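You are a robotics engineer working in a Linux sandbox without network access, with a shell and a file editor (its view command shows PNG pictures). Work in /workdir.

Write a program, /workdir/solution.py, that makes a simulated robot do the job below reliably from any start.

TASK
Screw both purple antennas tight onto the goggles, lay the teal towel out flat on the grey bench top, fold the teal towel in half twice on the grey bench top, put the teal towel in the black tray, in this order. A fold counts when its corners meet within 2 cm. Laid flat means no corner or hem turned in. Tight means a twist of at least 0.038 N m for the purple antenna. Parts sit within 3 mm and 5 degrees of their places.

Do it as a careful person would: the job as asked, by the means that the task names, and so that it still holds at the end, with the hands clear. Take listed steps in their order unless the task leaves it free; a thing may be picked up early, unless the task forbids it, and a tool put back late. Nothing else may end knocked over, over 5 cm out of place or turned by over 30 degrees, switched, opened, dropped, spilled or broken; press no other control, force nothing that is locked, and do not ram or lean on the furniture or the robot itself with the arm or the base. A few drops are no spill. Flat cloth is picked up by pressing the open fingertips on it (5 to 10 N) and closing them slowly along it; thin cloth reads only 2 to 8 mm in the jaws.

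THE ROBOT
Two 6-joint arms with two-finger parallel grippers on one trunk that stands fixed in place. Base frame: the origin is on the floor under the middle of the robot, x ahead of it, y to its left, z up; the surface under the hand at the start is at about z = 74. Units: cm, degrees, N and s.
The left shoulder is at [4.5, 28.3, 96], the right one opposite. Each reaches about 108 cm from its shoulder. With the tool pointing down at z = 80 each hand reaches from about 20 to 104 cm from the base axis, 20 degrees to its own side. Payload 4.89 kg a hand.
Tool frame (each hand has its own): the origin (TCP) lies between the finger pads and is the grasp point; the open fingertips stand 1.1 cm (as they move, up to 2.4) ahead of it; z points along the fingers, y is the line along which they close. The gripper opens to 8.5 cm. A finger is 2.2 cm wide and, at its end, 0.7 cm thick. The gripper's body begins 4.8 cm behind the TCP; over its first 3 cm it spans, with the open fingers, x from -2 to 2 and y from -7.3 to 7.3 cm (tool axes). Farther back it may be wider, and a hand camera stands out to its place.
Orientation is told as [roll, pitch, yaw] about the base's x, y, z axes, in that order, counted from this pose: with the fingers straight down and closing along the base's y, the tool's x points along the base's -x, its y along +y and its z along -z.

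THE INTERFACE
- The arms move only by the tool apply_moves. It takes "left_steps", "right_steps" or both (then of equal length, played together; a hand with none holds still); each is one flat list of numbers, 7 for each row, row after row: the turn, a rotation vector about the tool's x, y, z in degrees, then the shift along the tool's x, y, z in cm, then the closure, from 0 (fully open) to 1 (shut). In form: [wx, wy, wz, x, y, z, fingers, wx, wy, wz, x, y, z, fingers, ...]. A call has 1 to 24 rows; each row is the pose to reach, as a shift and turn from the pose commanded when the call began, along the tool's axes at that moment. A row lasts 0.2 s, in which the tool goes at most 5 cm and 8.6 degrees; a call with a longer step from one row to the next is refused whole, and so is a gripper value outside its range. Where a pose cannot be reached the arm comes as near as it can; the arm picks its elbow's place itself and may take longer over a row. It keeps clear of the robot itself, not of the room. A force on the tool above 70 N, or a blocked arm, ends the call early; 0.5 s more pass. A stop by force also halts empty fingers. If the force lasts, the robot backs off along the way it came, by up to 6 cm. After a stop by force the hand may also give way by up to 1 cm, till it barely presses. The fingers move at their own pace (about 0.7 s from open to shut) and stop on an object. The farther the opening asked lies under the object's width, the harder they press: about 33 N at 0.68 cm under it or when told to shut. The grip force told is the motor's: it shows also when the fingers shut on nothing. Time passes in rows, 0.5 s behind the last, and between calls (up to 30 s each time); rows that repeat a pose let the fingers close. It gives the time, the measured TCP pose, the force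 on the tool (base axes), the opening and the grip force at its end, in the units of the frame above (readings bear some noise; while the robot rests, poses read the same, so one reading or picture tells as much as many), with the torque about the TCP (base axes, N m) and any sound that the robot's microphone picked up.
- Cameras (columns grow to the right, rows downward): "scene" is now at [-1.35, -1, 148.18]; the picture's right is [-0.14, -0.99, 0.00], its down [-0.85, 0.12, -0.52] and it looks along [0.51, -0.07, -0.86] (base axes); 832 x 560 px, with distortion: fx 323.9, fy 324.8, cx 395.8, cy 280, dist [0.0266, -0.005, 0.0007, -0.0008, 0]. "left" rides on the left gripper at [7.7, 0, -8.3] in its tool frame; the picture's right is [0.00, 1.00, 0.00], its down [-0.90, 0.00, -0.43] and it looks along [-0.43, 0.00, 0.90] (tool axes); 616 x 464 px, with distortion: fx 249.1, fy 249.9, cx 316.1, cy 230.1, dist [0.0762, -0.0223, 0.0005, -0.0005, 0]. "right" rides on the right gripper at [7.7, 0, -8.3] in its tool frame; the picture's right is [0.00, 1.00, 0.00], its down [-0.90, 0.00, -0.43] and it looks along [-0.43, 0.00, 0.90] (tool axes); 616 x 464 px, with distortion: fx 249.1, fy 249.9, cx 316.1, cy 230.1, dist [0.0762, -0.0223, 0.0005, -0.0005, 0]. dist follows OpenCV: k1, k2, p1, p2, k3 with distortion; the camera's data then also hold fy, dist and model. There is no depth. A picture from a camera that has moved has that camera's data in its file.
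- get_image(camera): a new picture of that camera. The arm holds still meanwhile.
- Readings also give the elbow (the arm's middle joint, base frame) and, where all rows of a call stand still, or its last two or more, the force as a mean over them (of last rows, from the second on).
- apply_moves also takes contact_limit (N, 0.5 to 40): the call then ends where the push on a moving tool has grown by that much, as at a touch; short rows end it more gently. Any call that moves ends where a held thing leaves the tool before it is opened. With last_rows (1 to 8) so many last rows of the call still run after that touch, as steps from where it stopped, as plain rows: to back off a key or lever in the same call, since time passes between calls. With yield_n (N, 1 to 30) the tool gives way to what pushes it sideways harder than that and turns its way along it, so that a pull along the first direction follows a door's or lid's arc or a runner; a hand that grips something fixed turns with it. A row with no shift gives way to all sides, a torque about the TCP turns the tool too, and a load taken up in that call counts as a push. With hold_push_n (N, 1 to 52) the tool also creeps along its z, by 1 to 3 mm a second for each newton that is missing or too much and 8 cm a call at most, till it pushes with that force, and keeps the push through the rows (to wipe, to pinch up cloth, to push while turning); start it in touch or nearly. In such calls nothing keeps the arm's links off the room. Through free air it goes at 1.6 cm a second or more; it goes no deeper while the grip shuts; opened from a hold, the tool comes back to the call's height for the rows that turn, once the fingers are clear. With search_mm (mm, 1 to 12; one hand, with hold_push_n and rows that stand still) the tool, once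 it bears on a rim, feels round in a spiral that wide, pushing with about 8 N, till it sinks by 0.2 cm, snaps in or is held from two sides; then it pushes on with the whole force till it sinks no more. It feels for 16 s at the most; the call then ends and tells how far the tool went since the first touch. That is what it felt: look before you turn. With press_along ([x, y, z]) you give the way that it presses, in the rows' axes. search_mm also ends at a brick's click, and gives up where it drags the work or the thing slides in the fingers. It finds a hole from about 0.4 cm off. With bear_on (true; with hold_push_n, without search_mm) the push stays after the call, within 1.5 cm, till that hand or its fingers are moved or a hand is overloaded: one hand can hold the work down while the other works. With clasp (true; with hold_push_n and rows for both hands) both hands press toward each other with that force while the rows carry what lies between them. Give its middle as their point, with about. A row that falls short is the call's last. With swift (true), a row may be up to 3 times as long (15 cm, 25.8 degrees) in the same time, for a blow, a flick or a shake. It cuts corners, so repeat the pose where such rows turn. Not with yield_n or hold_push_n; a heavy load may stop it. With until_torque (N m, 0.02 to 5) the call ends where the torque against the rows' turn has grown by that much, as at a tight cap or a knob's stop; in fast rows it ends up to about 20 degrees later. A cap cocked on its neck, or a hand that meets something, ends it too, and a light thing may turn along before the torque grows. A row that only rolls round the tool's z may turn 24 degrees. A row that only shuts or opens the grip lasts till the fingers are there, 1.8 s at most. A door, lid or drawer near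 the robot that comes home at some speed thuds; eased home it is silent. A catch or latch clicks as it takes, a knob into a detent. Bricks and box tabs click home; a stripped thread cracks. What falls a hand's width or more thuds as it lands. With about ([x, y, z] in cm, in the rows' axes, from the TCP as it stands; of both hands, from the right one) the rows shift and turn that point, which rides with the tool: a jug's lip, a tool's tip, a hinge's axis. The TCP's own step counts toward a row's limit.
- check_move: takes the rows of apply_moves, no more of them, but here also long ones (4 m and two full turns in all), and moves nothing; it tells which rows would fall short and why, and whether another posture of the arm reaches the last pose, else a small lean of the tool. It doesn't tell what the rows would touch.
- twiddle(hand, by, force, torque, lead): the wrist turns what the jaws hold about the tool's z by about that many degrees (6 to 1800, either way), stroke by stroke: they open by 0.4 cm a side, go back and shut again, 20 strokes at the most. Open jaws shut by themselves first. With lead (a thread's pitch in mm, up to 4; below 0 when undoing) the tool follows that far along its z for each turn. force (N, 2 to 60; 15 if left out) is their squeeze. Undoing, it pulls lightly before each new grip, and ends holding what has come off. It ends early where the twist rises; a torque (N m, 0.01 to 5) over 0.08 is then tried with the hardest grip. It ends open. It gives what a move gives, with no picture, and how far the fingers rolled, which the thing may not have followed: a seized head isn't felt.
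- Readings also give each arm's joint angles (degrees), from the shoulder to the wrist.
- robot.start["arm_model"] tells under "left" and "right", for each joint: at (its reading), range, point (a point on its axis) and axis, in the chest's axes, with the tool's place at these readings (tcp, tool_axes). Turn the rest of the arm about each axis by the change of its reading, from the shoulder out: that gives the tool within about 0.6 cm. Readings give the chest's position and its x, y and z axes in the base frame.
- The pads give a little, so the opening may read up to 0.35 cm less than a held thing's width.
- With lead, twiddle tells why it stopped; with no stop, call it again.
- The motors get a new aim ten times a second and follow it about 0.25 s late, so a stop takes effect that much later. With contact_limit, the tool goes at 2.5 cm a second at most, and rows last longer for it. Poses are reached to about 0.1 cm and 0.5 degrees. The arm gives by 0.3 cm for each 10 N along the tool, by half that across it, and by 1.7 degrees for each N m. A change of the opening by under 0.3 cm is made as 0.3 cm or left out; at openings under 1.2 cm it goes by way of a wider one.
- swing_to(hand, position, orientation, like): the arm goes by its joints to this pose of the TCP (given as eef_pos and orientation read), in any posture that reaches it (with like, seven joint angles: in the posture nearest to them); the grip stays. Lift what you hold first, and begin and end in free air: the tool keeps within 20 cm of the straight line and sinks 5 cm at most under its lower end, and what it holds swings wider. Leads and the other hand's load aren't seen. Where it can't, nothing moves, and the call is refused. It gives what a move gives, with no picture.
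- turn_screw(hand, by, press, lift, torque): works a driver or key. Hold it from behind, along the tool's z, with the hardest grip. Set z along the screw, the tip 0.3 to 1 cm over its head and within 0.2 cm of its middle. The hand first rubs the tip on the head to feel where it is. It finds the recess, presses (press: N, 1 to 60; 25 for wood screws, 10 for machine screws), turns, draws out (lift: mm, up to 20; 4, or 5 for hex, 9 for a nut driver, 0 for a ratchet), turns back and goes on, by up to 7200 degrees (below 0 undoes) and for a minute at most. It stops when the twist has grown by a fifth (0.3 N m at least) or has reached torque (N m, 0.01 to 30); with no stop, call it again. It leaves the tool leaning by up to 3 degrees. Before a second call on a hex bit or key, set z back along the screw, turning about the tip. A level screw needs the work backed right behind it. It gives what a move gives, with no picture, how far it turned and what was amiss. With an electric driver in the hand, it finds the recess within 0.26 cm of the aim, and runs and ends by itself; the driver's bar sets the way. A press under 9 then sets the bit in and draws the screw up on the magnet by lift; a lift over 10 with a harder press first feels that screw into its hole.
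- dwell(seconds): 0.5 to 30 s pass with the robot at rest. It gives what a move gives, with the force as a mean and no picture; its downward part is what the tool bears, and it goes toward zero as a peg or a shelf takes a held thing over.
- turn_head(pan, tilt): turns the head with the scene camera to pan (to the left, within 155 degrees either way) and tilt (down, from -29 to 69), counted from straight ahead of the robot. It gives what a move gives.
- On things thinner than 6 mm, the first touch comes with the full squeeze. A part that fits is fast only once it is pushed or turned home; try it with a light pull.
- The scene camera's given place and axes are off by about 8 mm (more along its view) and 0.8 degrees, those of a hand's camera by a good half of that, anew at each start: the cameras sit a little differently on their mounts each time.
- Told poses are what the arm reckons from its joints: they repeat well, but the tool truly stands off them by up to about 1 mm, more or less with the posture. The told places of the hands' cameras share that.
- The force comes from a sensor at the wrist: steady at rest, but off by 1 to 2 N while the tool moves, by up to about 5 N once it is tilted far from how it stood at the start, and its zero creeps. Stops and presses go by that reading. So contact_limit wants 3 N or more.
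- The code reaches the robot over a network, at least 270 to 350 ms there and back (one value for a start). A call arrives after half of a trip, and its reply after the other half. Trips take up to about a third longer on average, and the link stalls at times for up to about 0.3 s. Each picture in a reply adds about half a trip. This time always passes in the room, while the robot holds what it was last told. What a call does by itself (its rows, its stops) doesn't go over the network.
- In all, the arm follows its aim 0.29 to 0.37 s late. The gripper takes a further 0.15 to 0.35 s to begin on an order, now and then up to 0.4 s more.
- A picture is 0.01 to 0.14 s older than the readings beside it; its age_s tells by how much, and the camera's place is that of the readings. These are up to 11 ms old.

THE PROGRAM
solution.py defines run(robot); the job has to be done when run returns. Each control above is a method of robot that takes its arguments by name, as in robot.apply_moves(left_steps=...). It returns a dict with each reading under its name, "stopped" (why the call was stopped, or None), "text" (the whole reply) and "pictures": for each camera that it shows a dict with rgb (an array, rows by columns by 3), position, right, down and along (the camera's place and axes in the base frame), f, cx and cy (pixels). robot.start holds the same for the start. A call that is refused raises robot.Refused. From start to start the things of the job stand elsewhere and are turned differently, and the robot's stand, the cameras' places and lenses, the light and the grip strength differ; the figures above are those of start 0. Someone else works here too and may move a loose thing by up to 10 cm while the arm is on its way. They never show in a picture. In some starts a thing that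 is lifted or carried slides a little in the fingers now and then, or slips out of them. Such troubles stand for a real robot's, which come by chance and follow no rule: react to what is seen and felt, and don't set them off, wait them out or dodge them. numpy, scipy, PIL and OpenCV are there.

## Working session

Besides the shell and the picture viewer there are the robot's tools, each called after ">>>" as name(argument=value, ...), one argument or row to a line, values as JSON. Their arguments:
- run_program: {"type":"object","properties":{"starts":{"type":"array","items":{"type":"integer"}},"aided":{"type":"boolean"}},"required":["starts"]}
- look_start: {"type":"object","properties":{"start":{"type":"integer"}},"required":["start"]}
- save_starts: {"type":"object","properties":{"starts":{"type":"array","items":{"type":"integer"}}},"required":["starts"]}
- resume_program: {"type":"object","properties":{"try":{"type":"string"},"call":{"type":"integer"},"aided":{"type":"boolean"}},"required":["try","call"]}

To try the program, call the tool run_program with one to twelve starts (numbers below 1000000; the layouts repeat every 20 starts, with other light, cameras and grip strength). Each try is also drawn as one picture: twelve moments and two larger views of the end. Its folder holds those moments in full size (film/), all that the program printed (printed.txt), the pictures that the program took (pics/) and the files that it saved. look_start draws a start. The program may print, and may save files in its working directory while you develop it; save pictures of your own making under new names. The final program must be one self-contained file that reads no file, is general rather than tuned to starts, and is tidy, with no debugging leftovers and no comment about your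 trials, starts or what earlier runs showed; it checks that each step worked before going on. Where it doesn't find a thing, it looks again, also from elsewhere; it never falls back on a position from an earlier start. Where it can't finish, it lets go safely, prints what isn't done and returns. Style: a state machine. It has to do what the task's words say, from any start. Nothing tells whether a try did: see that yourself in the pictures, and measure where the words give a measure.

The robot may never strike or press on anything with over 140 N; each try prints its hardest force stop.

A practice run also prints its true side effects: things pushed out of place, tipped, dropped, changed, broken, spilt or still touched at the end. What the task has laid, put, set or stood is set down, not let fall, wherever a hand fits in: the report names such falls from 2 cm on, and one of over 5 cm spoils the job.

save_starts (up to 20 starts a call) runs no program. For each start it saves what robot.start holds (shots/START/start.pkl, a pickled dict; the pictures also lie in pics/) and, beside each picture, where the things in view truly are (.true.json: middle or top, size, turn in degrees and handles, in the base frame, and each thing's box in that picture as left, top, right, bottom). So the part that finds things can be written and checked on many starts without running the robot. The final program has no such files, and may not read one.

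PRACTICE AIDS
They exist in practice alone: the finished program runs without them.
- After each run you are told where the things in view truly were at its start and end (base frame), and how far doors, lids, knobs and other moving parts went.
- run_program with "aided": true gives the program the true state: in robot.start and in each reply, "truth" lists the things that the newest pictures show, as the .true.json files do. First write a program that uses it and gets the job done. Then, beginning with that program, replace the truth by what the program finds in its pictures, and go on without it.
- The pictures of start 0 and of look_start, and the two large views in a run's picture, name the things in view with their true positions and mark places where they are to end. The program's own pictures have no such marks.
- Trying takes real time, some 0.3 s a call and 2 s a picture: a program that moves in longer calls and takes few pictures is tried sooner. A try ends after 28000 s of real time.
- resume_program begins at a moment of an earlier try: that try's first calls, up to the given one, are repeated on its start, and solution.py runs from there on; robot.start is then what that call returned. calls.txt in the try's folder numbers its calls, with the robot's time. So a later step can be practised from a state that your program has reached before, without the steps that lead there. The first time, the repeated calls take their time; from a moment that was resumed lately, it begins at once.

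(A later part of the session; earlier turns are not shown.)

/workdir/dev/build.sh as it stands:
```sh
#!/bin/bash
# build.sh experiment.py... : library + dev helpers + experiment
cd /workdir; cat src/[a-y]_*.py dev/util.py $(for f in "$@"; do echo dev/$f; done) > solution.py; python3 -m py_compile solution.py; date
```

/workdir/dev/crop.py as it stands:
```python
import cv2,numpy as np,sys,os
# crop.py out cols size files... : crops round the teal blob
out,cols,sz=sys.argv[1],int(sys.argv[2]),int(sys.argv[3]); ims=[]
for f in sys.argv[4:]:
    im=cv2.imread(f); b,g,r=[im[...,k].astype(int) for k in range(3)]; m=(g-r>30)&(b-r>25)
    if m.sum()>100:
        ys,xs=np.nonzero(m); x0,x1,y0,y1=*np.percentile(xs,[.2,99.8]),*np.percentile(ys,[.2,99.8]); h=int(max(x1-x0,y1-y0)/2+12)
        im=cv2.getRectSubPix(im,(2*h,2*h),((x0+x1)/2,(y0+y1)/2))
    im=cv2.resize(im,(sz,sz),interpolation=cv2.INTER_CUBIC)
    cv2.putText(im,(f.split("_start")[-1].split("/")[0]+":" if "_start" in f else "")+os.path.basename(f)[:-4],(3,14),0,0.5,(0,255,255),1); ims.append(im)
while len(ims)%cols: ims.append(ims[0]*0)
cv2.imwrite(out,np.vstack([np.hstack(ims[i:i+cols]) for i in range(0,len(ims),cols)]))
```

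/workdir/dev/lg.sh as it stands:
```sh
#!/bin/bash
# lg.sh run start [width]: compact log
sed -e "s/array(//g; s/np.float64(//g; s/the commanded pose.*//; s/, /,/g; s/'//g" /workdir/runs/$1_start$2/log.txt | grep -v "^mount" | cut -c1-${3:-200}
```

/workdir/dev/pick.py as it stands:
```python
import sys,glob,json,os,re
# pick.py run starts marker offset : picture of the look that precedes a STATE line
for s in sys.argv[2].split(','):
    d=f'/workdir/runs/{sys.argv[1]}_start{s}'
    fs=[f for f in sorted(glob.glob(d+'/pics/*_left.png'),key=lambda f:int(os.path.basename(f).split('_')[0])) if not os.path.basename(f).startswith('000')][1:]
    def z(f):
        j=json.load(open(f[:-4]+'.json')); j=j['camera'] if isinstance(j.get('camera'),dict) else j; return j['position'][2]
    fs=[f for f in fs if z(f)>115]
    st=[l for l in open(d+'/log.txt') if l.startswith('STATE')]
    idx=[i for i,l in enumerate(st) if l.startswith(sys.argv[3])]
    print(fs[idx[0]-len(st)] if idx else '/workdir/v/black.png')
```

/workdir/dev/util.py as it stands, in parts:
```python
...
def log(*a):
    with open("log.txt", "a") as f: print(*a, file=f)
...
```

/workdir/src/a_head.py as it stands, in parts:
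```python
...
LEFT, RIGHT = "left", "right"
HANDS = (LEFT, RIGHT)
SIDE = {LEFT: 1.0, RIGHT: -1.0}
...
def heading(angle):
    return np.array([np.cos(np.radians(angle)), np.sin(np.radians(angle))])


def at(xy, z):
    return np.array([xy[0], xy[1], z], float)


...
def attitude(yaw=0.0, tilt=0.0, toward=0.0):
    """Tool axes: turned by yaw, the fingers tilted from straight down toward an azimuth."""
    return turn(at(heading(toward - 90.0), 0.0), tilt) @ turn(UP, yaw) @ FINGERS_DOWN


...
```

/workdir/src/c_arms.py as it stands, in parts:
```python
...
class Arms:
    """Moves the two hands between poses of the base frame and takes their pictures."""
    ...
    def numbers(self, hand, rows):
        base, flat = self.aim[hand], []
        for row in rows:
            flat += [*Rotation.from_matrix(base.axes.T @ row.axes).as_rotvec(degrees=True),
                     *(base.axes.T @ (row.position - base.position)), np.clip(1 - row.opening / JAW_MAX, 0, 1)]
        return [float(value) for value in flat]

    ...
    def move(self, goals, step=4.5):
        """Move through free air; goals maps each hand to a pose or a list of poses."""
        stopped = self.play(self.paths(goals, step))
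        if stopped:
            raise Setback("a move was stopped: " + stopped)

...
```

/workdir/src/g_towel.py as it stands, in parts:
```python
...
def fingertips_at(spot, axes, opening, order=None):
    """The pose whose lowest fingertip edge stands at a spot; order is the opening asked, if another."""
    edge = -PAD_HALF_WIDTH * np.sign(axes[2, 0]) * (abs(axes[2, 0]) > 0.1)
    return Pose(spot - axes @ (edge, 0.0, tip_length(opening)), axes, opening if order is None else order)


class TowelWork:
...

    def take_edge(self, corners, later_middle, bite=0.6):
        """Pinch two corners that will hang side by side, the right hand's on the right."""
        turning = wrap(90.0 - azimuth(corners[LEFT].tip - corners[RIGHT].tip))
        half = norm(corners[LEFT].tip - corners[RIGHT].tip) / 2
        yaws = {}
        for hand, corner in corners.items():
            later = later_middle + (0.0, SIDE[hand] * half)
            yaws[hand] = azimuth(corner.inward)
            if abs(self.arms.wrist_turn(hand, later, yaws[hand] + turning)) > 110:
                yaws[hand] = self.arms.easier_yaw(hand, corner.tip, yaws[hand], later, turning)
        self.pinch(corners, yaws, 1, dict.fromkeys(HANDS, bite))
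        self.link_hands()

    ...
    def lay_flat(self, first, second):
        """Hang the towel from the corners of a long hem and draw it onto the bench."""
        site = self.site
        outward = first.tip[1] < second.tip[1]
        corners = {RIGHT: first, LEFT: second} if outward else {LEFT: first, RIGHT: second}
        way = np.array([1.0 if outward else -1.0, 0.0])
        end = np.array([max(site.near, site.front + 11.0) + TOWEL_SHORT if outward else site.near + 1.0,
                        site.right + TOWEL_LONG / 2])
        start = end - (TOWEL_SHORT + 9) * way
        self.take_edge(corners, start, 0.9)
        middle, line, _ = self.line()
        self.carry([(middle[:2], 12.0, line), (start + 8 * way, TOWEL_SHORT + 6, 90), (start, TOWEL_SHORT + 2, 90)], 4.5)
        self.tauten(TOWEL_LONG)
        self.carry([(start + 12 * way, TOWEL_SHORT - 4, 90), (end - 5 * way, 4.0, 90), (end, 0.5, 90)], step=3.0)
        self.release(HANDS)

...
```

```bash
cd /workdir; for s in 3 10 11 13 15 16 17 9 1 0 7 6; do echo "== $s"; grep -E "^(FOLD|START|FLIP|REGRIP|LAID|END|SETBACK|STATE 2|  loose)" runs/049_start$s/log.txt | grep -v FOLD1 | cut -c1-115; done
```

```text
== 3
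== 10
START C(0.2 0.4 0.8) D(-0.2 0.9 1.3) B(-42.8 0.1 1.5) A(-43.5 0.1 0.4) max 43.7 (0.52, 76.1) F 0.7
FLIP C(-0.9 -0.2 0.9) D(-1.2 0.2 1.4) B(-6.2 -11.6 0.5) A(-8.3 -9.6 3.0) max 12.8 (0.35, 78.8) F 0.6
  loose (-6.3 -11.3) angle 86 inward 14
REGRIP C(-0.9 -0.2 0.9) D(-1.2 0.2 1.4) B(-6.6 -11.4 4.1) A(-7.0 -8.0 6.3) max 12.8 (0.32, 81.1) F 0.6
LAID C(0.6 0.1 0.4) D(0.3 0.5 0.9) B(0.5 -0.6 2.8) A(-2.1 2.1 4.9) max 3.8 (0.25, 82.4) F 0.9
FOLD2 C(0.5 0.0 0.3) D(0.3 0.5 0.9) B(0.3 -2.7 0.3) A(-3.8 -5.8 0.7) max 7.5 (0.32, 78.8) F 0.2
STATE 2 t 226 sides [21.2 20.1 18.2 22.7] misfit 2.8 creased 29.9 area 406 []
SETBACK a corner of the towel is not where it was t 225.6 [55.66, 13.76, 111.98] [0.1, -0.2, 0.3] F [-0.9, -0.3, 0.
== 11
START C(0.2 0.2 0.4) D(-0.1 0.6 1.0) B(-42.5 0.3 1.7) A(-43.5 -0.1 0.4) max 43.7 (0.51, 76.1) F 0.7
FLIP C(-0.2 -0.1 0.4) D(-0.5 0.4 0.9) B(-8.1 -10.4 0.8) A(-8.2 -9.0 1.6) max 13.2 (0.35, 77.1) F 0.3
  loose (-8.0 -10.0) angle 88 inward 15
REGRIP C(-0.2 -0.1 0.4) D(-0.5 0.4 0.9) B(-8.3 -10.1 3.9) A(-9.0 -7.4 5.7) max 13.1 (0.33, 79.7) F 0.7
LAID C(0.9 -0.3 0.3) D(0.6 0.2 0.9) B(0.4 -0.8 3.0) A(-1.3 1.4 4.4) max 2.8 (0.25, 79.0) F 6.5
FOLD2 C(0.9 -0.2 0.4) D(0.6 0.3 0.9) B(0.1 -1.3 2.1) A(-1.5 -1.1 3.5) max 2.6 (0.28, 79.1) F 0.7
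STATE 2 t 289 sides [16.7 20.2 16.6 22.7] misfit 1.0 creased 22.3 area 351 []
== 13
START C(0.3 0.2 0.8) D(-0.2 0.7 1.2) B(-42.9 0.3 1.5) A(-43.5 0.2 0.3) max 43.7 (0.52, 76.0) F 2.0
FLIP C(-0.1 -0.0 0.6) D(-0.5 0.5 1.1) B(-8.6 -11.1 0.8) A(-8.9 -9.6 1.8) max 14.1 (0.36, 77.5) F 1.1
  loose (-8.6 -11.0) angle 88 inward 10
REGRIP C(-0.1 -0.0 0.7) D(-0.5 0.5 1.2) B(-8.8 -10.7 3.9) A(-9.1 -8.2 5.4) max 13.9 (0.34, 79.4) F 1.3
LAID C(0.0 0.0 0.3) D(-0.4 0.5 0.7) B(0.5 -0.6 2.9) A(-1.3 1.5 4.4) max 2.7 (0.26, 79.6) F 4.1
FOLD2 C(0.2 -0.2 0.3) D(-0.3 0.3 0.9) B(-0.5 -2.5 0.3) A(-2.0 -2.0 2.0) max 2.8 (0.28, 79.3) F 1.2
STATE 2 t 297 sides [17.6 19.6 16.3 22.9] misfit 0.6 creased 21.5 area 354 []
== 15
START C(0.2 0.8 0.7) D(0.1 1.4 2.5) B(-41.7 0.9 1.1) A(-43.4 0.9 0.3) max 43.6 (0.52, 76.5) F 1.2
FLIP C(-0.5 0.4 0.7) D(-0.6 0.9 2.4) B(-10.2 -6.1 0.3) A(-8.6 -7.9 1.6) max 11.9 (0.33, 78.3) F 0.7
  loose (-8.4 -7.4) angle 82 inward 34
REGRIP C(-0.5 0.4 0.7) D(-0.6 0.9 2.4) B(-9.5 -5.5 2.7) A(-9.2 -6.2 6.2) max 11.2 (0.31, 80.2) F 0.8
LAID C(0.3 -0.2 0.3) D(1.1 1.2 0.9) B(-0.8 0.5 1.5) A(-0.3 -0.1 5.0) max 2.0 (0.25, 79.2) F 1.6
FOLD2 C(0.3 -0.1 0.3) D(1.0 1.4 1.4) B(-1.2 0.5 1.0) A(0.3 -0.8 3.6) max 2.4 (0.26, 78.7) F 0.7
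STATE 2 t 291 sides [21.1 14.6 21.5 17. ] misfit 0.7 creased 27.8 area 335 []
== 16
START C(0.2 0.2 0.3) D(-0.2 0.9 1.0) B(-42.8 0.5 0.9) A(-43.7 0.2 0.3) max 43.8 (0.52, 76.0) F 0.1
FLIP C(-0.8 -0.4 0.3) D(-1.1 0.3 1.0) B(-8.7 -8.8 0.7) A(-8.3 -7.8 1.6) max 11.8 (0.33, 77.5) F 1.0
  loose (-8.8 -8.7) angle 86 inward 15
REGRIP C(-0.8 -0.4 0.3) D(-1.0 0.3 1.0) B(-9.3 -7.2 5.8) A(-9.7 -6.4 6.0) max 11.2 (0.31, 80.0) F 0.6
LAID C(0.3 -0.1 0.3) D(0.0 0.5 0.9) B(-0.2 0.2 4.4) A(-1.1 1.0 4.9) max 1.7 (0.25, 79.4) F 3.0
FOLD2 C(0.3 -0.1 0.3) D(0.0 0.5 0.9) B(1.1 -0.4 3.5) A(0.7 0.4 4.2) max 1.3 (0.25, 79.5) F 0.1
STATE 2 t 318 sides [15.  20.  16.  21.2] misfit 1.0 creased 12.8 area 317 []
== 17
START C(0.1 0.1 0.6) D(-0.7 -0.3 1.1) B(-42.3 0.1 0.9) A(-43.6 0.1 0.3) max 43.7 (0.52, 76.1) F 0.9
FLIP C(-0.9 -0.5 0.3) D(-1.6 -0.9 0.7) B(-6.7 -11.2 0.5) A(-8.8 -9.6 1.7) max 12.1 (0.35, 77.3) F 0.7
  loose (-6.6 -10.7) angle 84 inward 16
REGRIP C(-0.9 -0.5 0.5) D(-1.6 -0.9 0.9) B(-7.1 -9.6 5.7) A(-7.7 -7.8 5.7) max 11.0 (0.33, 79.7) F 0.6
LAID C(0.2 -0.3 0.3) D(-0.4 -0.6 0.8) B(-0.2 0.3 4.5) A(-1.7 1.7 4.5) max 2.8 (0.25, 79.6) F 1.3
FOLD2 C(0.2 -0.3 0.4) D(-0.5 -0.6 0.9) B(-0.9 -1.4 2.3) A(-2.5 -0.1 4.1) max 2.7 (0.26, 79.9) F 0.9
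STATE 2 t 317 sides [14.2 19.7 17.  23.1] misfit 1.2 creased 23.9 area 324 []
== 9
START C(0.2 0.1 0.6) D(0.0 1.1 1.7) B(-42.1 0.4 1.1) A(-43.5 0.0 0.3) max 43.7 (0.52, 76.1) F 1.1
FLIP C(-0.3 -0.2 0.6) D(-0.5 0.8 1.5) B(-7.2 -9.0 1.2) A(-7.8 -8.6 3.1) max 11.9 (0.32, 78.8) F 0.6
  loose (-7.1 -8.4) angle 88 inward 27
REGRIP C(-0.3 -0.2 0.6) D(-0.4 0.9 1.4) B(-6.7 -8.7 3.2) A(-7.9 -7.3 6.0) max 11.5 (0.3, 81.5) F 0.7
LAID C(0.3 -0.1 0.3) D(0.3 1.0 0.9) B(1.1 -0.8 1.9) A(-0.3 0.2 4.7) max 2.0 (0.24, 80.4) F 1.4
FOLD2 C(0.4 0.0 0.3) D(0.4 1.2 0.9) B(1.4 0.1 1.7) A(0.0 0.4 4.3) max 1.5 (0.25, 79.5) F 1.0
STATE 2 t 300 sides [14.9 20.2 17.3 21.3] misfit 1.2 creased 23.8 area 330 []
== 1
START C(0.0 0.3 0.3) D(0.1 1.0 1.6) B(-42.3 1.3 0.9) A(-43.8 0.8 0.3) max 44.0 (0.53, 76.0) F 1.3
FLIP C(-0.9 -0.3 0.3) D(-0.5 0.4 1.0) B(-8.5 -9.4 1.1) A(-8.2 -9.3 1.6) max 12.7 (0.33, 77.5) F 0.7
  loose (-8.2 -9.4) angle 91 inward 14
REGRIP C(-0.9 -0.3 0.3) D(-0.6 0.4 1.2) B(-8.7 -8.4 5.0) A(-8.1 -8.7 6.4) max 12.0 (0.3, 80.4) F 0.8
LAID C(-0.2 -0.5 0.3) D(0.1 0.3 0.7) B(0.3 -0.7 3.0) A(0.7 -0.3 5.1) max 1.0 (0.24, 79.9) F 0.8
FOLD2 C(-0.2 -0.4 0.3) D(0.1 0.4 1.1) B(0.7 0.2 1.6) A(0.9 -1.6 2.7) max 2.2 (0.24, 79.8) F 0.7
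STATE 2 t 294 sides [14.6 20.  15.5 21.2] misfit 1.6 creased 27.6 area 312 []
== 0
== 7
START C(-0.1 0.2 0.5) D(-0.1 0.7 1.1) B(-41.8 0.4 1.5) A(-43.7 0.9 0.6) max 43.7 (0.52, 76.5) F 0.3
FLIP C(-1.0 -0.3 0.5) D(-0.9 0.1 1.0) B(-8.5 -10.0 0.3) A(-8.8 -8.5 0.9) max 12.6 (0.34, 78.8) F 0.6
  loose (-8.6 -9.4) angle 93 inward 13
REGRIP C(-0.9 -0.3 0.5) D(-0.8 0.2 1.0) B(-8.9 -9.1 4.2) A(-9.1 -6.8 5.3) max 12.3 (0.32, 81.0) F 0.6
LAID C(0.6 -0.3 0.2) D(0.6 0.3 0.6) B(0.1 -0.3 2.7) A(-1.5 1.6 3.9) max 2.8 (0.26, 81.0) F 2.7
FOLD2 C(0.6 -0.3 0.3) D(0.7 0.3 0.8) B(0.4 -1.4 0.6) A(-1.5 -1.6 1.5) max 2.9 (0.28, 80.5) F 0.6
STATE 2 t 253 sides [16.1 20.3 17.2 22.3] misfit 1.1 creased 36.4 area 350 []
END C(0.2 2.2 1.1) D(0.3 2.9 1.4) B(0.1 0.2 1.6) A(-1.8 0.6 2.3) max 3.2 (0.25, 79.5) F 0.6
== 6
```

```bash
cd /workdir && mkdir -p v && python3 dev/crop.py v/a.png 6 260 $(python3 dev/pick.py 049 10,11,13,15,16,17 "STATE 1.5") $(python3 dev/pick.py 049 10,11,13,15,16,17 "STATE 2") $(python3 dev/pick.py 049 9,1,7 "STATE 1.5") $(python3 dev/pick.py 049 9,1,7 "STATE 2"); for s in 3 0 6; do echo == $s; dev/lg.sh 049 $s 150 | grep -E "STATE|SETBACK|TAIL" | cut -c1-110; done
```

```text
== 3
STATE 0 t 7 sides [21.5 17.2 12.5 24.8] misfit 4.7 creased 88.2 area 294 []
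TAIL [50.2 12.4] 69 59 len 44.0 ([[49.2,12.7,74.3],[54.5,29.3,74.3],[64.2,53.3,76.4],[56.6,28.0,75.4]],0.34,79
TAIL [40.1  9.6] 95 67 len 50.7 ([[65.5,55.7,77.0],[51.7,34.6,74.5],[40.4,9.2,74.3],[57.5,18.5,74.5]],0.37,78.
STATE 0 t 111 sides [22.6 54.4 16.4 53.9] misfit 14.0 creased 56.2 area 619 [1.0]
STATE 0 t 151 sides [42.4 30.9 40.7 25.9] misfit 2.1 creased 20.8 area 1168 [1.0,0.3]
STATE 0 t 189 sides [29.8 40.6 28.5 43.3] misfit 1.4 creased 0.0 area 1220 [1.0,0.4]
STATE 0 t 223 sides [41.3 29.6 43.1 28.4] misfit 1.6 creased 0.0 area 1225 [1.0,0.93]
TAIL [50.4  4.4] 92 70 len 51.6 ([[50.3,4.1,74.3],[58.2,24.3,74.3],[64.7,54.9,78.0],[45.7,37.4,74.3]],0.45,78.
== 0
STATE 0 t 7 sides [24.5 15.8 19.9 27.9] misfit 4.4 creased 88.7 area 404 []
TAIL [42.1 20.8] 97 58 len 51.9 ([[42.0,20.5,74.6],[48.9,38.6,74.3],[64.8,69.1,77.9],[59.2,54.0,74.3]],0.56,78
STATE 0 t 67 sides [53.9 30.8 30.9 20.3] misfit 12.6 creased 31.6 area 749 [1.0]
STATE 0 t 106 sides [29.2 40.2 28.8 43.8] misfit 2.2 creased 1.6 area 1217 [1.0,0.57]
STATE 0 t 141 sides [29.8 43.9 28.1 41.3] misfit 1.8 creased 0.4 area 1227 [1.0,0.53]
STATE 0 t 176 sides [40.1 29.  43.7 28.8] misfit 2.1 creased 2.2 area 1205 [1.0,0.5]
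TAIL [45.8 20.6] 95 90 len 50.6 ([[53.7,37.5,74.3],[45.8,20.3,74.4],[58.0,53.8,74.3],[64.9,68.9,76.7]],0.46,78
STATE 0 t 239 sides [19.2 36.8 24.6 50.9] misfit 12.1 creased 27.1 area 720 [0.97,0.4]
== 6
STATE 0 t 7 sides [24.4 19.1 21.6 11.9] misfit 4.8 creased 43.0 area 318 []
TAIL [47.2 20.3] 98 58 len 45.9 ([[47.0,20.0,74.3],[44.6,32.7,75.5],[64.1,61.4,79.4],[56.2,39.2,75.4]],0.44,80
TAIL [49.  11.5] 96 77 len 53.6 ([[64.3,62.4,77.4],[53.6,44.3,74.3],[48.9,11.2,74.3],[58.1,30.1,74.3]],0.48,77
STATE 0 t 107 sides [50.1 23.8 38.2 18.3] misfit 12.5 creased 41.6 area 688 []
TAIL [52.3 12.5] 97 80 len 51.7 ([[45.1,42.0,74.8],[64.5,63.0,77.6],[56.7,32.7,74.3],[52.2,12.2,74.7]],0.51,78
STATE 0 t 164 sides [57.2 35.8 38.9  2.5] misfit 7.3 creased 0.0 area 745 [0.65]
STATE 0 t 206 sides [29.6 43.4 29.6 39.2] misfit 1.1 creased 1.9 area 1208 [1.0]
STATE 0 t 243 sides [43.6 28.3 40.2 30.2] misfit 2.4 creased 21.7 area 1219 [0.8,0.62]
```

View /workdir/v/a.png

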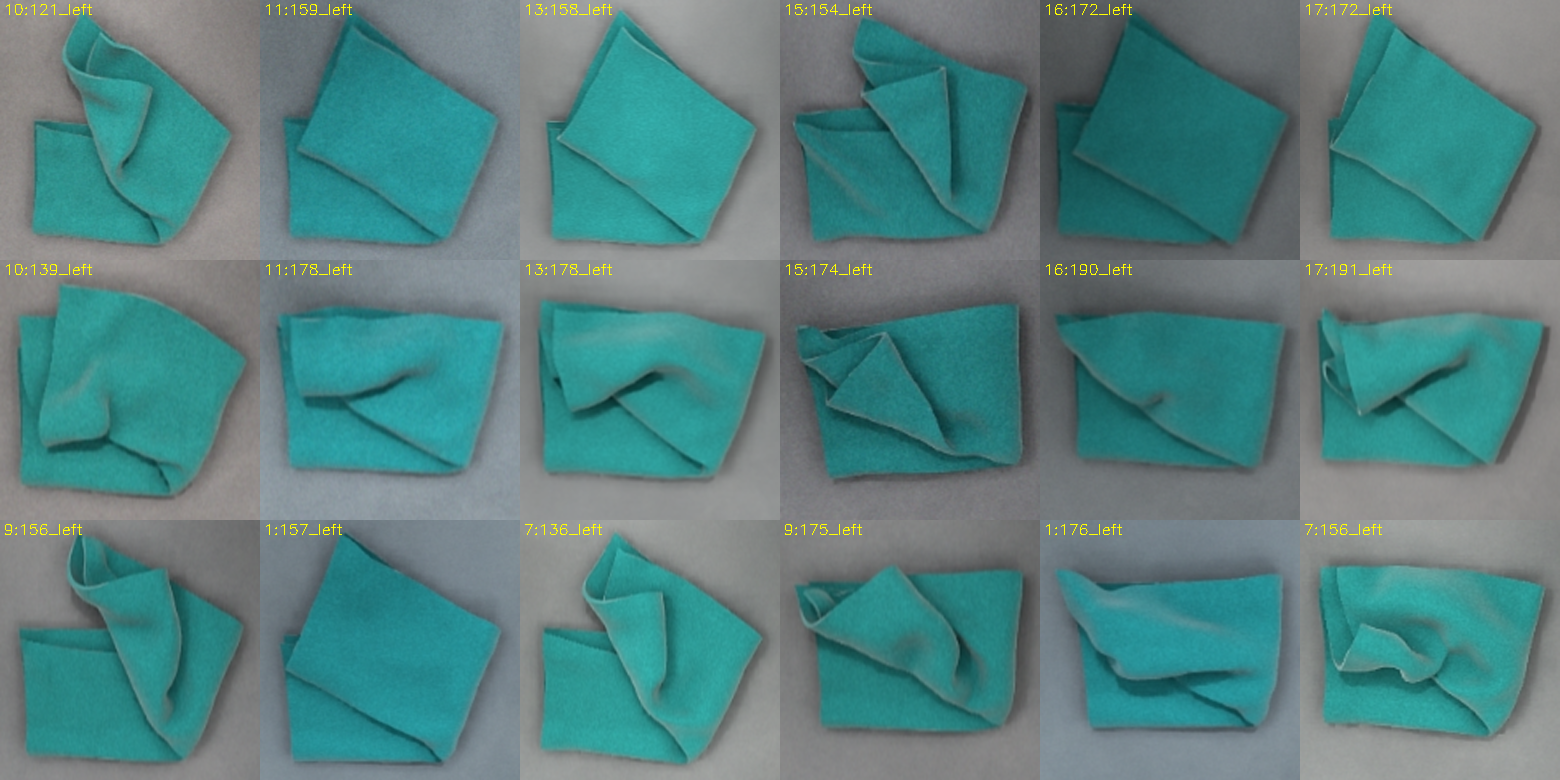

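```bash
cd /workdir && python3 dev/crop.py v/a.png 6 260 $(python3 dev/pick.py 048 13,0,17 "STATE 2") runs/047_start9/pics/137_left.png $(python3 dev/pick.py 045 10,11 "STATE 2") $(python3 dev/pick.py 049 3,0,6 "STATE 0 t 1") $(python3 dev/pick.py 049 3,0,6 "STATE 0 t 2"); dev/lg.sh 049 3 170 | grep -B6 "STATE 0 t \(189\|223\)"
```

```text
  press [0.00 -0.2,0.00 5.8]
  press [-0.33 5.6,-0.03 5.9]
PQ right 0 1 ang 90 w 0.29 along -0.2 lat -0.0 z -2.2 t 169.1
PQ left 0 1 ang 90 w 0.40 along -0.6 lat 0.0 z -2.1 t 169.1
TAUT 41.3 -> 41.2 [0.2 1.4] [0.4,0.29]
LOOK [56.3 15.9] ([[71.5,36.7,74.3],[43.6,37.6,74.3],[42.1,-6.0,74.7],[71.1,-5.4,74.4]],0.95,75.7)
STATE 0 t 189 sides [29.8 40.6 28.5 43.3] misfit 1.4 creased 0.0 area 1220 [1.0,0.4]
  press [0.00 7.0,0.00 6.7]
PQ left 0 1 ang 90 w 0.40 along -1.5 lat 0.1 z -2.5 t 203.8
PQ right 0 1 ang 90 w 0.29 along 1.0 lat 0.0 z -0.6 t 203.8
TAUT 41.5 -> 41.9 [0.2 1.2 1.9] [0.4,0.29]
LOOK [52.3 17.7] ([[65.2,39.4,74.3],[36.7,38.1,74.3],[37.2,-3.6,75.3],[66.4,-4.3,74.3]],0.96,75.3)
STATE 0 t 223 sides [41.3 29.6 43.1 28.4] misfit 1.6 creased 0.0 area 1225 [1.0,0.93]
```

View /workdir/v/a.png

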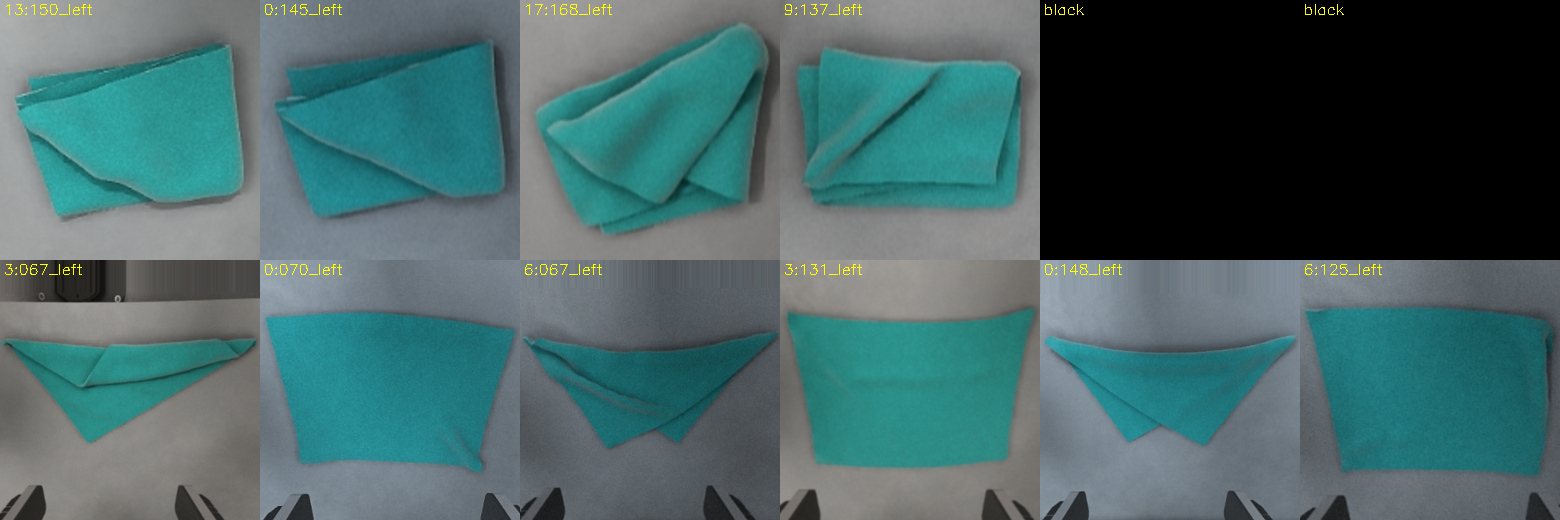

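```bash
cd /workdir && sed -i 's/self.take_edge(corners, start, 0.9)/self.take_edge(corners, start)/; s/def take_edge(self, corners, later_middle, bite=0.6):/def take_edge(self, corners, later_middle):/; s/dict.fromkeys(HANDS, bite))/dict.fromkeys(HANDS, 0.6))/' src/g_towel.py && cat > dev/e39.py <<'E'
def run(robot):
    A = Arms(robot)
    def ok(goals):
        steps = {h + "_steps": A.numbers(h, [p]) for h, p in goals.items()}
        t = robot.check_move(**steps)["text"]
        return "ok" if "every row is in reach" in t else "arm" if "other arm" in t else "far"
    def pair(mid, line, span, z, leans, opens, yaws):
        g = {}
        for h in HANDS:
            spot = at(np.array(mid) + SIDE[h] * span / 2 * heading(line), z)
            g[h] = fingertips_at(spot, attitude(line + yaws[h], leans[h][0], line + leans[h][1]), opens[h])
        return g
    Y = {LEFT: -135, RIGHT: -45}
    A.move(pair((57, 8), 180, 24, 92, {LEFT: (10, -135), RIGHT: (30, 0)}, {LEFT: 7.8, RIGHT: 0}, Y))
    for y in (12, -12):
        for ll in (0, 10, 20):
            log("pinch y", y, "L", ll, [(r, ok(pair((57, y), 180, 12.5, 74.3, {LEFT: (ll, -135), RIGHT: (r, 0)}, {LEFT: 7.8, RIGHT: 0}, Y))) for r in (15, 25, 35, 45)])
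    for line in (180, 150, 120):
        log("turn", line, [(s, ok(pair((57, 12), line, 12.5, 92, {LEFT: (s, 180), RIGHT: (s, 0)}, {LEFT: 0, RIGHT: 0}, Y))) for s in (10, 15, 20, 25)])
    A.move(pair((57, 14), 90, 24, 100, {LEFT: (15, 180), RIGHT: (15, 0)}, {LEFT: 0, RIGHT: 0}, Y))
    for x, z, o in ((42, 121, 0), (60, 105, 0), (80, 91, 0), (50, 75, 0), (50, 75, 7)):
        log("side", x, z, o, [(s, ok(pair((x, 14), 90, 12.5, z, {LEFT: (s, 180), RIGHT: (s, 0)}, {LEFT: o, RIGHT: o}, Y))) for s in (0, 5, 10, 15, 20, 25)])
E
dev/build.sh e39.py
```

```text
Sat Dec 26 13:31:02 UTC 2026
```

>>> run_program(
  starts=[9],
  aided=true,
)

```text
start 9: the program crashed; ended at 6 s after 2 calls; force stops 0; side effects: none; picture: runs/050_start9/film.png
truly, at the start (base frame, cm): video goggles middle [41.3, -12.8, 76.6], turned 125.0 degrees; purple antenna middle [65.5, -11.7, 74.8], turned -101.0 degrees; purple antenna middle [65.2, -23.1, 74.8], turned -47.0 degrees; teal towel middle [59.8, 7.8, 76.5], its own corners [[59.6, 10.8, 74.3], [50.8, 0.2, 74.6], [67.2, 10.9, 75.0], [56.1, 22.1, 74.3]], 24% lying open; grey bench top top [64.9, 26.0, 74.0], turned -90.0 degrees; black tray top [48.9, -41.8, 74.4], turned -90.0 degrees; antenna holder middle [58.9, -19.0, 74.9], turned -90.0 degrees; black tray middle [48.9, -41.8, 75.7], turned -90.0 degrees
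truly, at the end (base frame, cm): video goggles middle [41.3, -12.8, 76.6], turned 125.0 degrees; purple antenna middle [65.5, -11.7, 74.8], turned -101.0 degrees; purple antenna middle [65.2, -23.1, 74.8], turned -47.0 degrees; teal towel middle [59.8, 7.8, 76.5], its own corners [[59.6, 10.8, 74.3], [50.8, 0.2, 74.6], [67.2, 10.9, 75.0], [56.1, 22.1, 74.3]], 24% lying open; grey bench top top [64.9, 26.0, 74.0], turned -90.0 degrees; black tray top [48.9, -41.8, 74.4], turned -90.0 degrees; antenna holder middle [58.9, -19.0, 74.9], turned -90.0 degrees
Traceback (most recent call last):
  File "solution.py", line 975, in run
    A.move(pair((57, 8), 180, 24, 92, {LEFT: (10, -135), RIGHT: (30, 0)}, {LEFT: 7.8, RIGHT: 0}, Y))
    ~~~~~~^^^^^^^^^^^^^^^^^^^^^^^^^^^^^^^^^^^^^^^^^^^^^^^^^^^^^^^^^^^^^^^^^^^^^^^^^^^^^^^^^^^^^^^^^^
  File "solution.py", line 361, in move
    raise Setback("a move was stopped: " + stopped)
<run_path>.Setback: a move was stopped: the arm fell short
```

```bash
cd /workdir; sed "s/'//g" runs/050_start9/log.txt | cut -c1-900
```

```text
STOP the arm fell short t: 5.9 | left_eef_pos: [46.12, 9.19, 94.16] | left_orientation: [0.4, -9.2, 42.7] | left_ft_force: [-0.2, 0.0, -0.3] | left_torque: [-0.02, -0.02, -0.01] | left_gripper_width: 7.84 | left_grasp_force: 0.0 | left_joint angles: [28.5, 8.6, 0.0, 112.8, 124.0, 98.9, 71.0] | left_elbow: [11.29, 38.29, 137.99] | right_eef_pos: [68.39, 6.13, 94.88] | right_orientation: [22.9, -15.8, 122.7] | right_ft_force: [0.0, 0.7, -0.4] | right_torque: [-0.11, 0.04, 0.06] | right_gripper_width: 0.0 | right_grasp_force: 28.9 | right_joint angles: [24.4, 70.8, 0.0, 3.5, 48.9, 78.9, -103.9] | right_elbow: [42.29, -24.8, 110.0] | right hand out of reach, approached as far as the arm can: row 18 (row 18: joint 3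 at its end (1 is at the shoulder); short by 0.8 cm and 2.0 degrees) | left joints allow a turn about the tools z of: [240.0, -100.0] | right joints allow a turn about the tools z 
```

```bash
cd /workdir && cat > dev/e39.py <<'E'
def run(robot):
    A = Arms(robot)
    def ok(goals):
        steps = {h + "_steps": A.numbers(h, [p]) for h, p in goals.items()}
        t = robot.check_move(**steps)["text"]
        return "ok" if "every row is in reach" in t else "arm" if "other arm" in t else "far"
    def pair(mid, line, span, z, leans, opens, yaws):
        g = {}
        for h in HANDS:
            spot = at(np.array(mid) + SIDE[h] * span / 2 * heading(line), z)
            g[h] = fingertips_at(spot, attitude(line + yaws[h], leans[h][0], line + leans[h][1]), opens[h])
        return g
    Y = {LEFT: -135, RIGHT: -45}; Z = {LEFT: -45, RIGHT: 45}
    for y in (14, -10):
        for ll in (0, 10, 20):
            log("Lnear y", y, "L", ll, [(r, ok(pair((53, y), 180, 12.5, 74.3, {LEFT: (ll, -135), RIGHT: (r, 0)}, {LEFT: 7.8, RIGHT: 0}, Y))) for r in (15, 25, 35)])
        for r in (0, 10, 20):
            log("Rnear y", y, "R", r, [(l, ok(pair((53, y), 0, 12.5, 74.3, {LEFT: (l, 180), RIGHT: (r, 45)}, {LEFT: 0, RIGHT: 7.8}, Z))) for l in (15, 25, 35)])
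    for line in (180, 150, 120):
        log("turn Y", line, [(s, ok(pair((53, 12), line, 12.5, 92, {LEFT: (s, 180), RIGHT: (s, 0)}, {LEFT: 0, RIGHT: 0}, Y))) for s in (10, 15, 20, 25)])
    for line in (0, 30, 60):
        log("turn Z", line, [(s, ok(pair((55, 12), line, 12.5, 92, {LEFT: (s, 180), RIGHT: (s, 0)}, {LEFT: 0, RIGHT: 0}, Z))) for s in (10, 15, 20, 25)])
    for x, z, o in ((42, 121, 0), (72, 121, 0), (60, 105, 0), (80, 91, 0), (36, 91, 0), (50, 75, 7)):
        log("side", x, z, o, [(s, ok(pair((x, 14), 90, 12.5, z, {LEFT: (s, 180), RIGHT: (s, 0)}, {LEFT: o, RIGHT: o}, Y))) for s in (5, 10, 15, 20, 25)])
E
dev/build.sh e39.py
```

```text
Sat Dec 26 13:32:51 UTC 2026
```

>>> run_program(
  starts=[9],
  aided=true,
)

```text
start 9: the program ran to its end; ended at 36 s after 91 calls; force stops 0; side effects: none; picture: runs/051_start9/film.png
truly, at the start (base frame, cm): video goggles middle [41.3, -12.8, 76.6], turned 125.0 degrees; purple antenna middle [65.5, -11.7, 74.8], turned -101.0 degrees; purple antenna middle [65.2, -23.1, 74.8], turned -47.0 degrees; teal towel middle [59.8, 7.8, 76.5], its own corners [[59.6, 10.8, 74.3], [50.8, 0.2, 74.6], [67.2, 10.9, 75.0], [56.1, 22.1, 74.3]], 24% lying open; grey bench top top [64.9, 26.0, 74.0], turned -90.0 degrees; black tray top [48.9, -41.8, 74.4], turned -90.0 degrees; antenna holder middle [58.9, -19.0, 74.9], turned -90.0 degrees; black tray middle [48.9, -41.8, 75.7], turned -90.0 degrees
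truly, at the end (base frame, cm): video goggles middle [41.3, -12.8, 76.6], turned 125.0 degrees; purple antenna middle [65.5, -11.7, 74.8], turned -101.0 degrees; purple antenna middle [65.2, -23.1, 74.8], turned -47.0 degrees; teal towel middle [59.8, 7.8, 76.5], its own corners [[59.6, 10.8, 74.3], [50.8, 0.2, 74.6], [67.2, 10.9, 75.0], [56.1, 22.1, 74.3]], 24% lying open; grey bench top top [64.9, 26.0, 74.0], turned -90.0 degrees; black tray top [48.9, -41.8, 74.4], turned -90.0 degrees; antenna holder middle [58.9, -19.0, 74.9], turned -90.0 degrees; black tray middle [48.9, -41.8, 75.7], turned -90.0 degrees
```

```bash
cd /workdir; sed "s/'//g" runs/051_start9/log.txt | cut -c1-900
```

```text
Lnear y 14 L 0 [(15, ok), (25, ok), (35, ok)]
Lnear y 14 L 10 [(15, ok), (25, ok), (35, ok)]
Lnear y 14 L 20 [(15, ok), (25, ok), (35, ok)]
Rnear y 14 R 0 [(15, arm), (25, ok), (35, ok)]
Rnear y 14 R 10 [(15, ok), (25, ok), (35, ok)]
Rnear y 14 R 20 [(15, ok), (25, ok), (35, ok)]
Lnear y -10 L 0 [(15, arm), (25, ok), (35, ok)]
Lnear y -10 L 10 [(15, ok), (25, ok), (35, ok)]
Lnear y -10 L 20 [(15, ok), (25, ok), (35, ok)]
Rnear y -10 R 0 [(15, ok), (25, ok), (35, ok)]
Rnear y -10 R 10 [(15, ok), (25, ok), (35, ok)]
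Rnear y -10 R 20 [(15, ok), (25, ok), (35, ok)]
turn Y 180 [(10, ok), (15, ok), (20, ok), (25, ok)]
turn Y 150 [(10, ok), (15, ok), (20, ok), (25, ok)]
turn Y 120 [(10, ok), (15, ok), (20, ok), (25, ok)]
turn Z 0 [(10, ok), (15, ok), (20, ok), (25, ok)]
turn Z 30 [(10, ok), (15, ok), (20, ok), (25, ok)]
turn Z 60 [(10, ok), (15, ok), (20, ok), (25, ok)]
side 42 121 0 [(5, ok), (10, ok), (15, ok), (20, ok), (25, ok)]
side 72 121 0 [(5, far), (10, far), (15, far), (20, far), (25, ok)]
side 60 105 0 [(5, ok), (10, ok), (15, ok), (20, ok), (25, ok)]
side 80 91 0 [(5, ok), (10, ok), (15, ok), (20, ok), (25, ok)]
side 36 91 0 [(5, ok), (10, ok), (15, ok), (20, ok), (25, ok)]
side 50 75 7 [(5, ok), (10, ok), (15, ok), (20, ok), (25, ok)]
```

```bash
cd /workdir && sed -n '/def stow/,$p' dev/g_towel_045.py > /tmp/stow45.txt; cat /tmp/stow45.txt | head -48
```

```text
    def stow(self, towel, near):
        """Pinch all four corners, carry the towel by them and draw it into the tray."""
        arms, site, frame = self.arms, self.site, towel.frame()
        k = int(np.argmin(np.linalg.norm(frame - near, axis=1)))
        corner, bite = towel.corner_near(corner_of(frame, k), 6.0), P["depth"]
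        long_side = max(frame[(k + 1) % 4] - frame[k], frame[k - 1] - frame[k], key=norm)
        body = frame.mean(axis=0) - corner.tip - bite * corner.inward
        if not arms.reaches(RIGHT, at(corner.tip + 1.0, site.z + 13.0)):
            shift = np.array([min(0.0, max(site.near + 3.0, 48.0) - corner.tip[0]), -8.0])
            self.drag(LEFT, frame.mean(axis=0), shift, azimuth(long_side) + 90.0)
            corner.tip += shift
            self.rep.o = self.rep.o + shift; self.rep("DRAG")  # dev
        arms.move(self.park(LEFT))
        turning = wrap(site.tray_heading - azimuth(long_side))
        end = site.tray - turn(UP, turning)[:2, :2] @ body + 1.5 * heading(site.tray_heading)
        trail, length = heading(azimuth(body) + turning), 2 * norm(body) + bite
        start, outward = end + length * trail, azimuth(-corner.inward)
        yaw = min((outward, outward + 180.0), key=lambda yaw: max(
            abs(arms.wrist_turn(RIGHT, place, yaw + turned)) for place, turned in ((corner.tip, 0.0), (start, turning), (end, turning))))
        grip = self.pinch({RIGHT: corner}, {RIGHT: yaw}, 4, {RIGHT: bite})[RIGHT].tip + bite * corner.inward
        self.rep("SGRIP")  # dev

        def leaning(place, clearance, lean, turned=turning):
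            poses = (fingertips_at(at(place, site.z + clearance), attitude(yaw + turned, tilt, outward + turned), 0.0)
                     for tilt in range(lean, 0, -5))
            return next((pose for pose in poses if arms.reaches(RIGHT, pose.position, pose.axes)),
                        None) or self.shut_at(RIGHT, place, clearance, yaw + turned)

        arms.move({RIGHT: [leaning(grip + shift, clearance, lean, 0.0) for shift, clearance, lean in (
            ((-1, 0), 6, 25), ((-3, -2), 14, 50), ((-3, -6), 24, 70), ((-1, -10), length + 11, 70))]}, step=3.0)
        self.rep("HANG")  # dev
        arms.move({RIGHT: [leaning(start - 2 * trail, length + 11, 70), leaning(start, length + 2, 70)]}, step=3.5)
        self.confirm([RIGHT])
        arms.move({RIGHT: [leaning(start - 6 * trail, length - 5, 70), leaning(end + 6 * trail, 8, 35),
                           leaning(end + 1.5 * trail, 3, 0), leaning(end, 0.9, 0)]}, step=2.5)
        inward = heading(outward + turning + 180.0)
        self.rep.o = end - bite * inward; self.rep.w, self.rep.a = heading(azimuth(self.rep.w) + turning), heading(azimuth(self.rep.a) + turning); self.rep("STOWED")  # dev
        arms.jaws({RIGHT: 7.0}, rows=4)
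        arms.move({RIGHT: [arms.aim[RIGHT].but(shift=5 * UP), arms.upright(RIGHT, at(end, site.z + 16), yaw + turning, JAW_MAX)]})
        return Corner(end - bite * inward, inward)

    def square_up(self, corner):
        """Slide the towel into the tray's corner, where the walls bring its four corners level."""
        site = self.site
        tip = Towel(self.arms.view(RIGHT), site.z + 2.0).corner_near(corner, 6.0).tip
        nook = site.tray - np.sign(corner.inward) * (14.0, 10.5)
        self.rep.o = nook; self.rep("NOOK")  # dev
        place = tip + 7.0 * corner.inward
```

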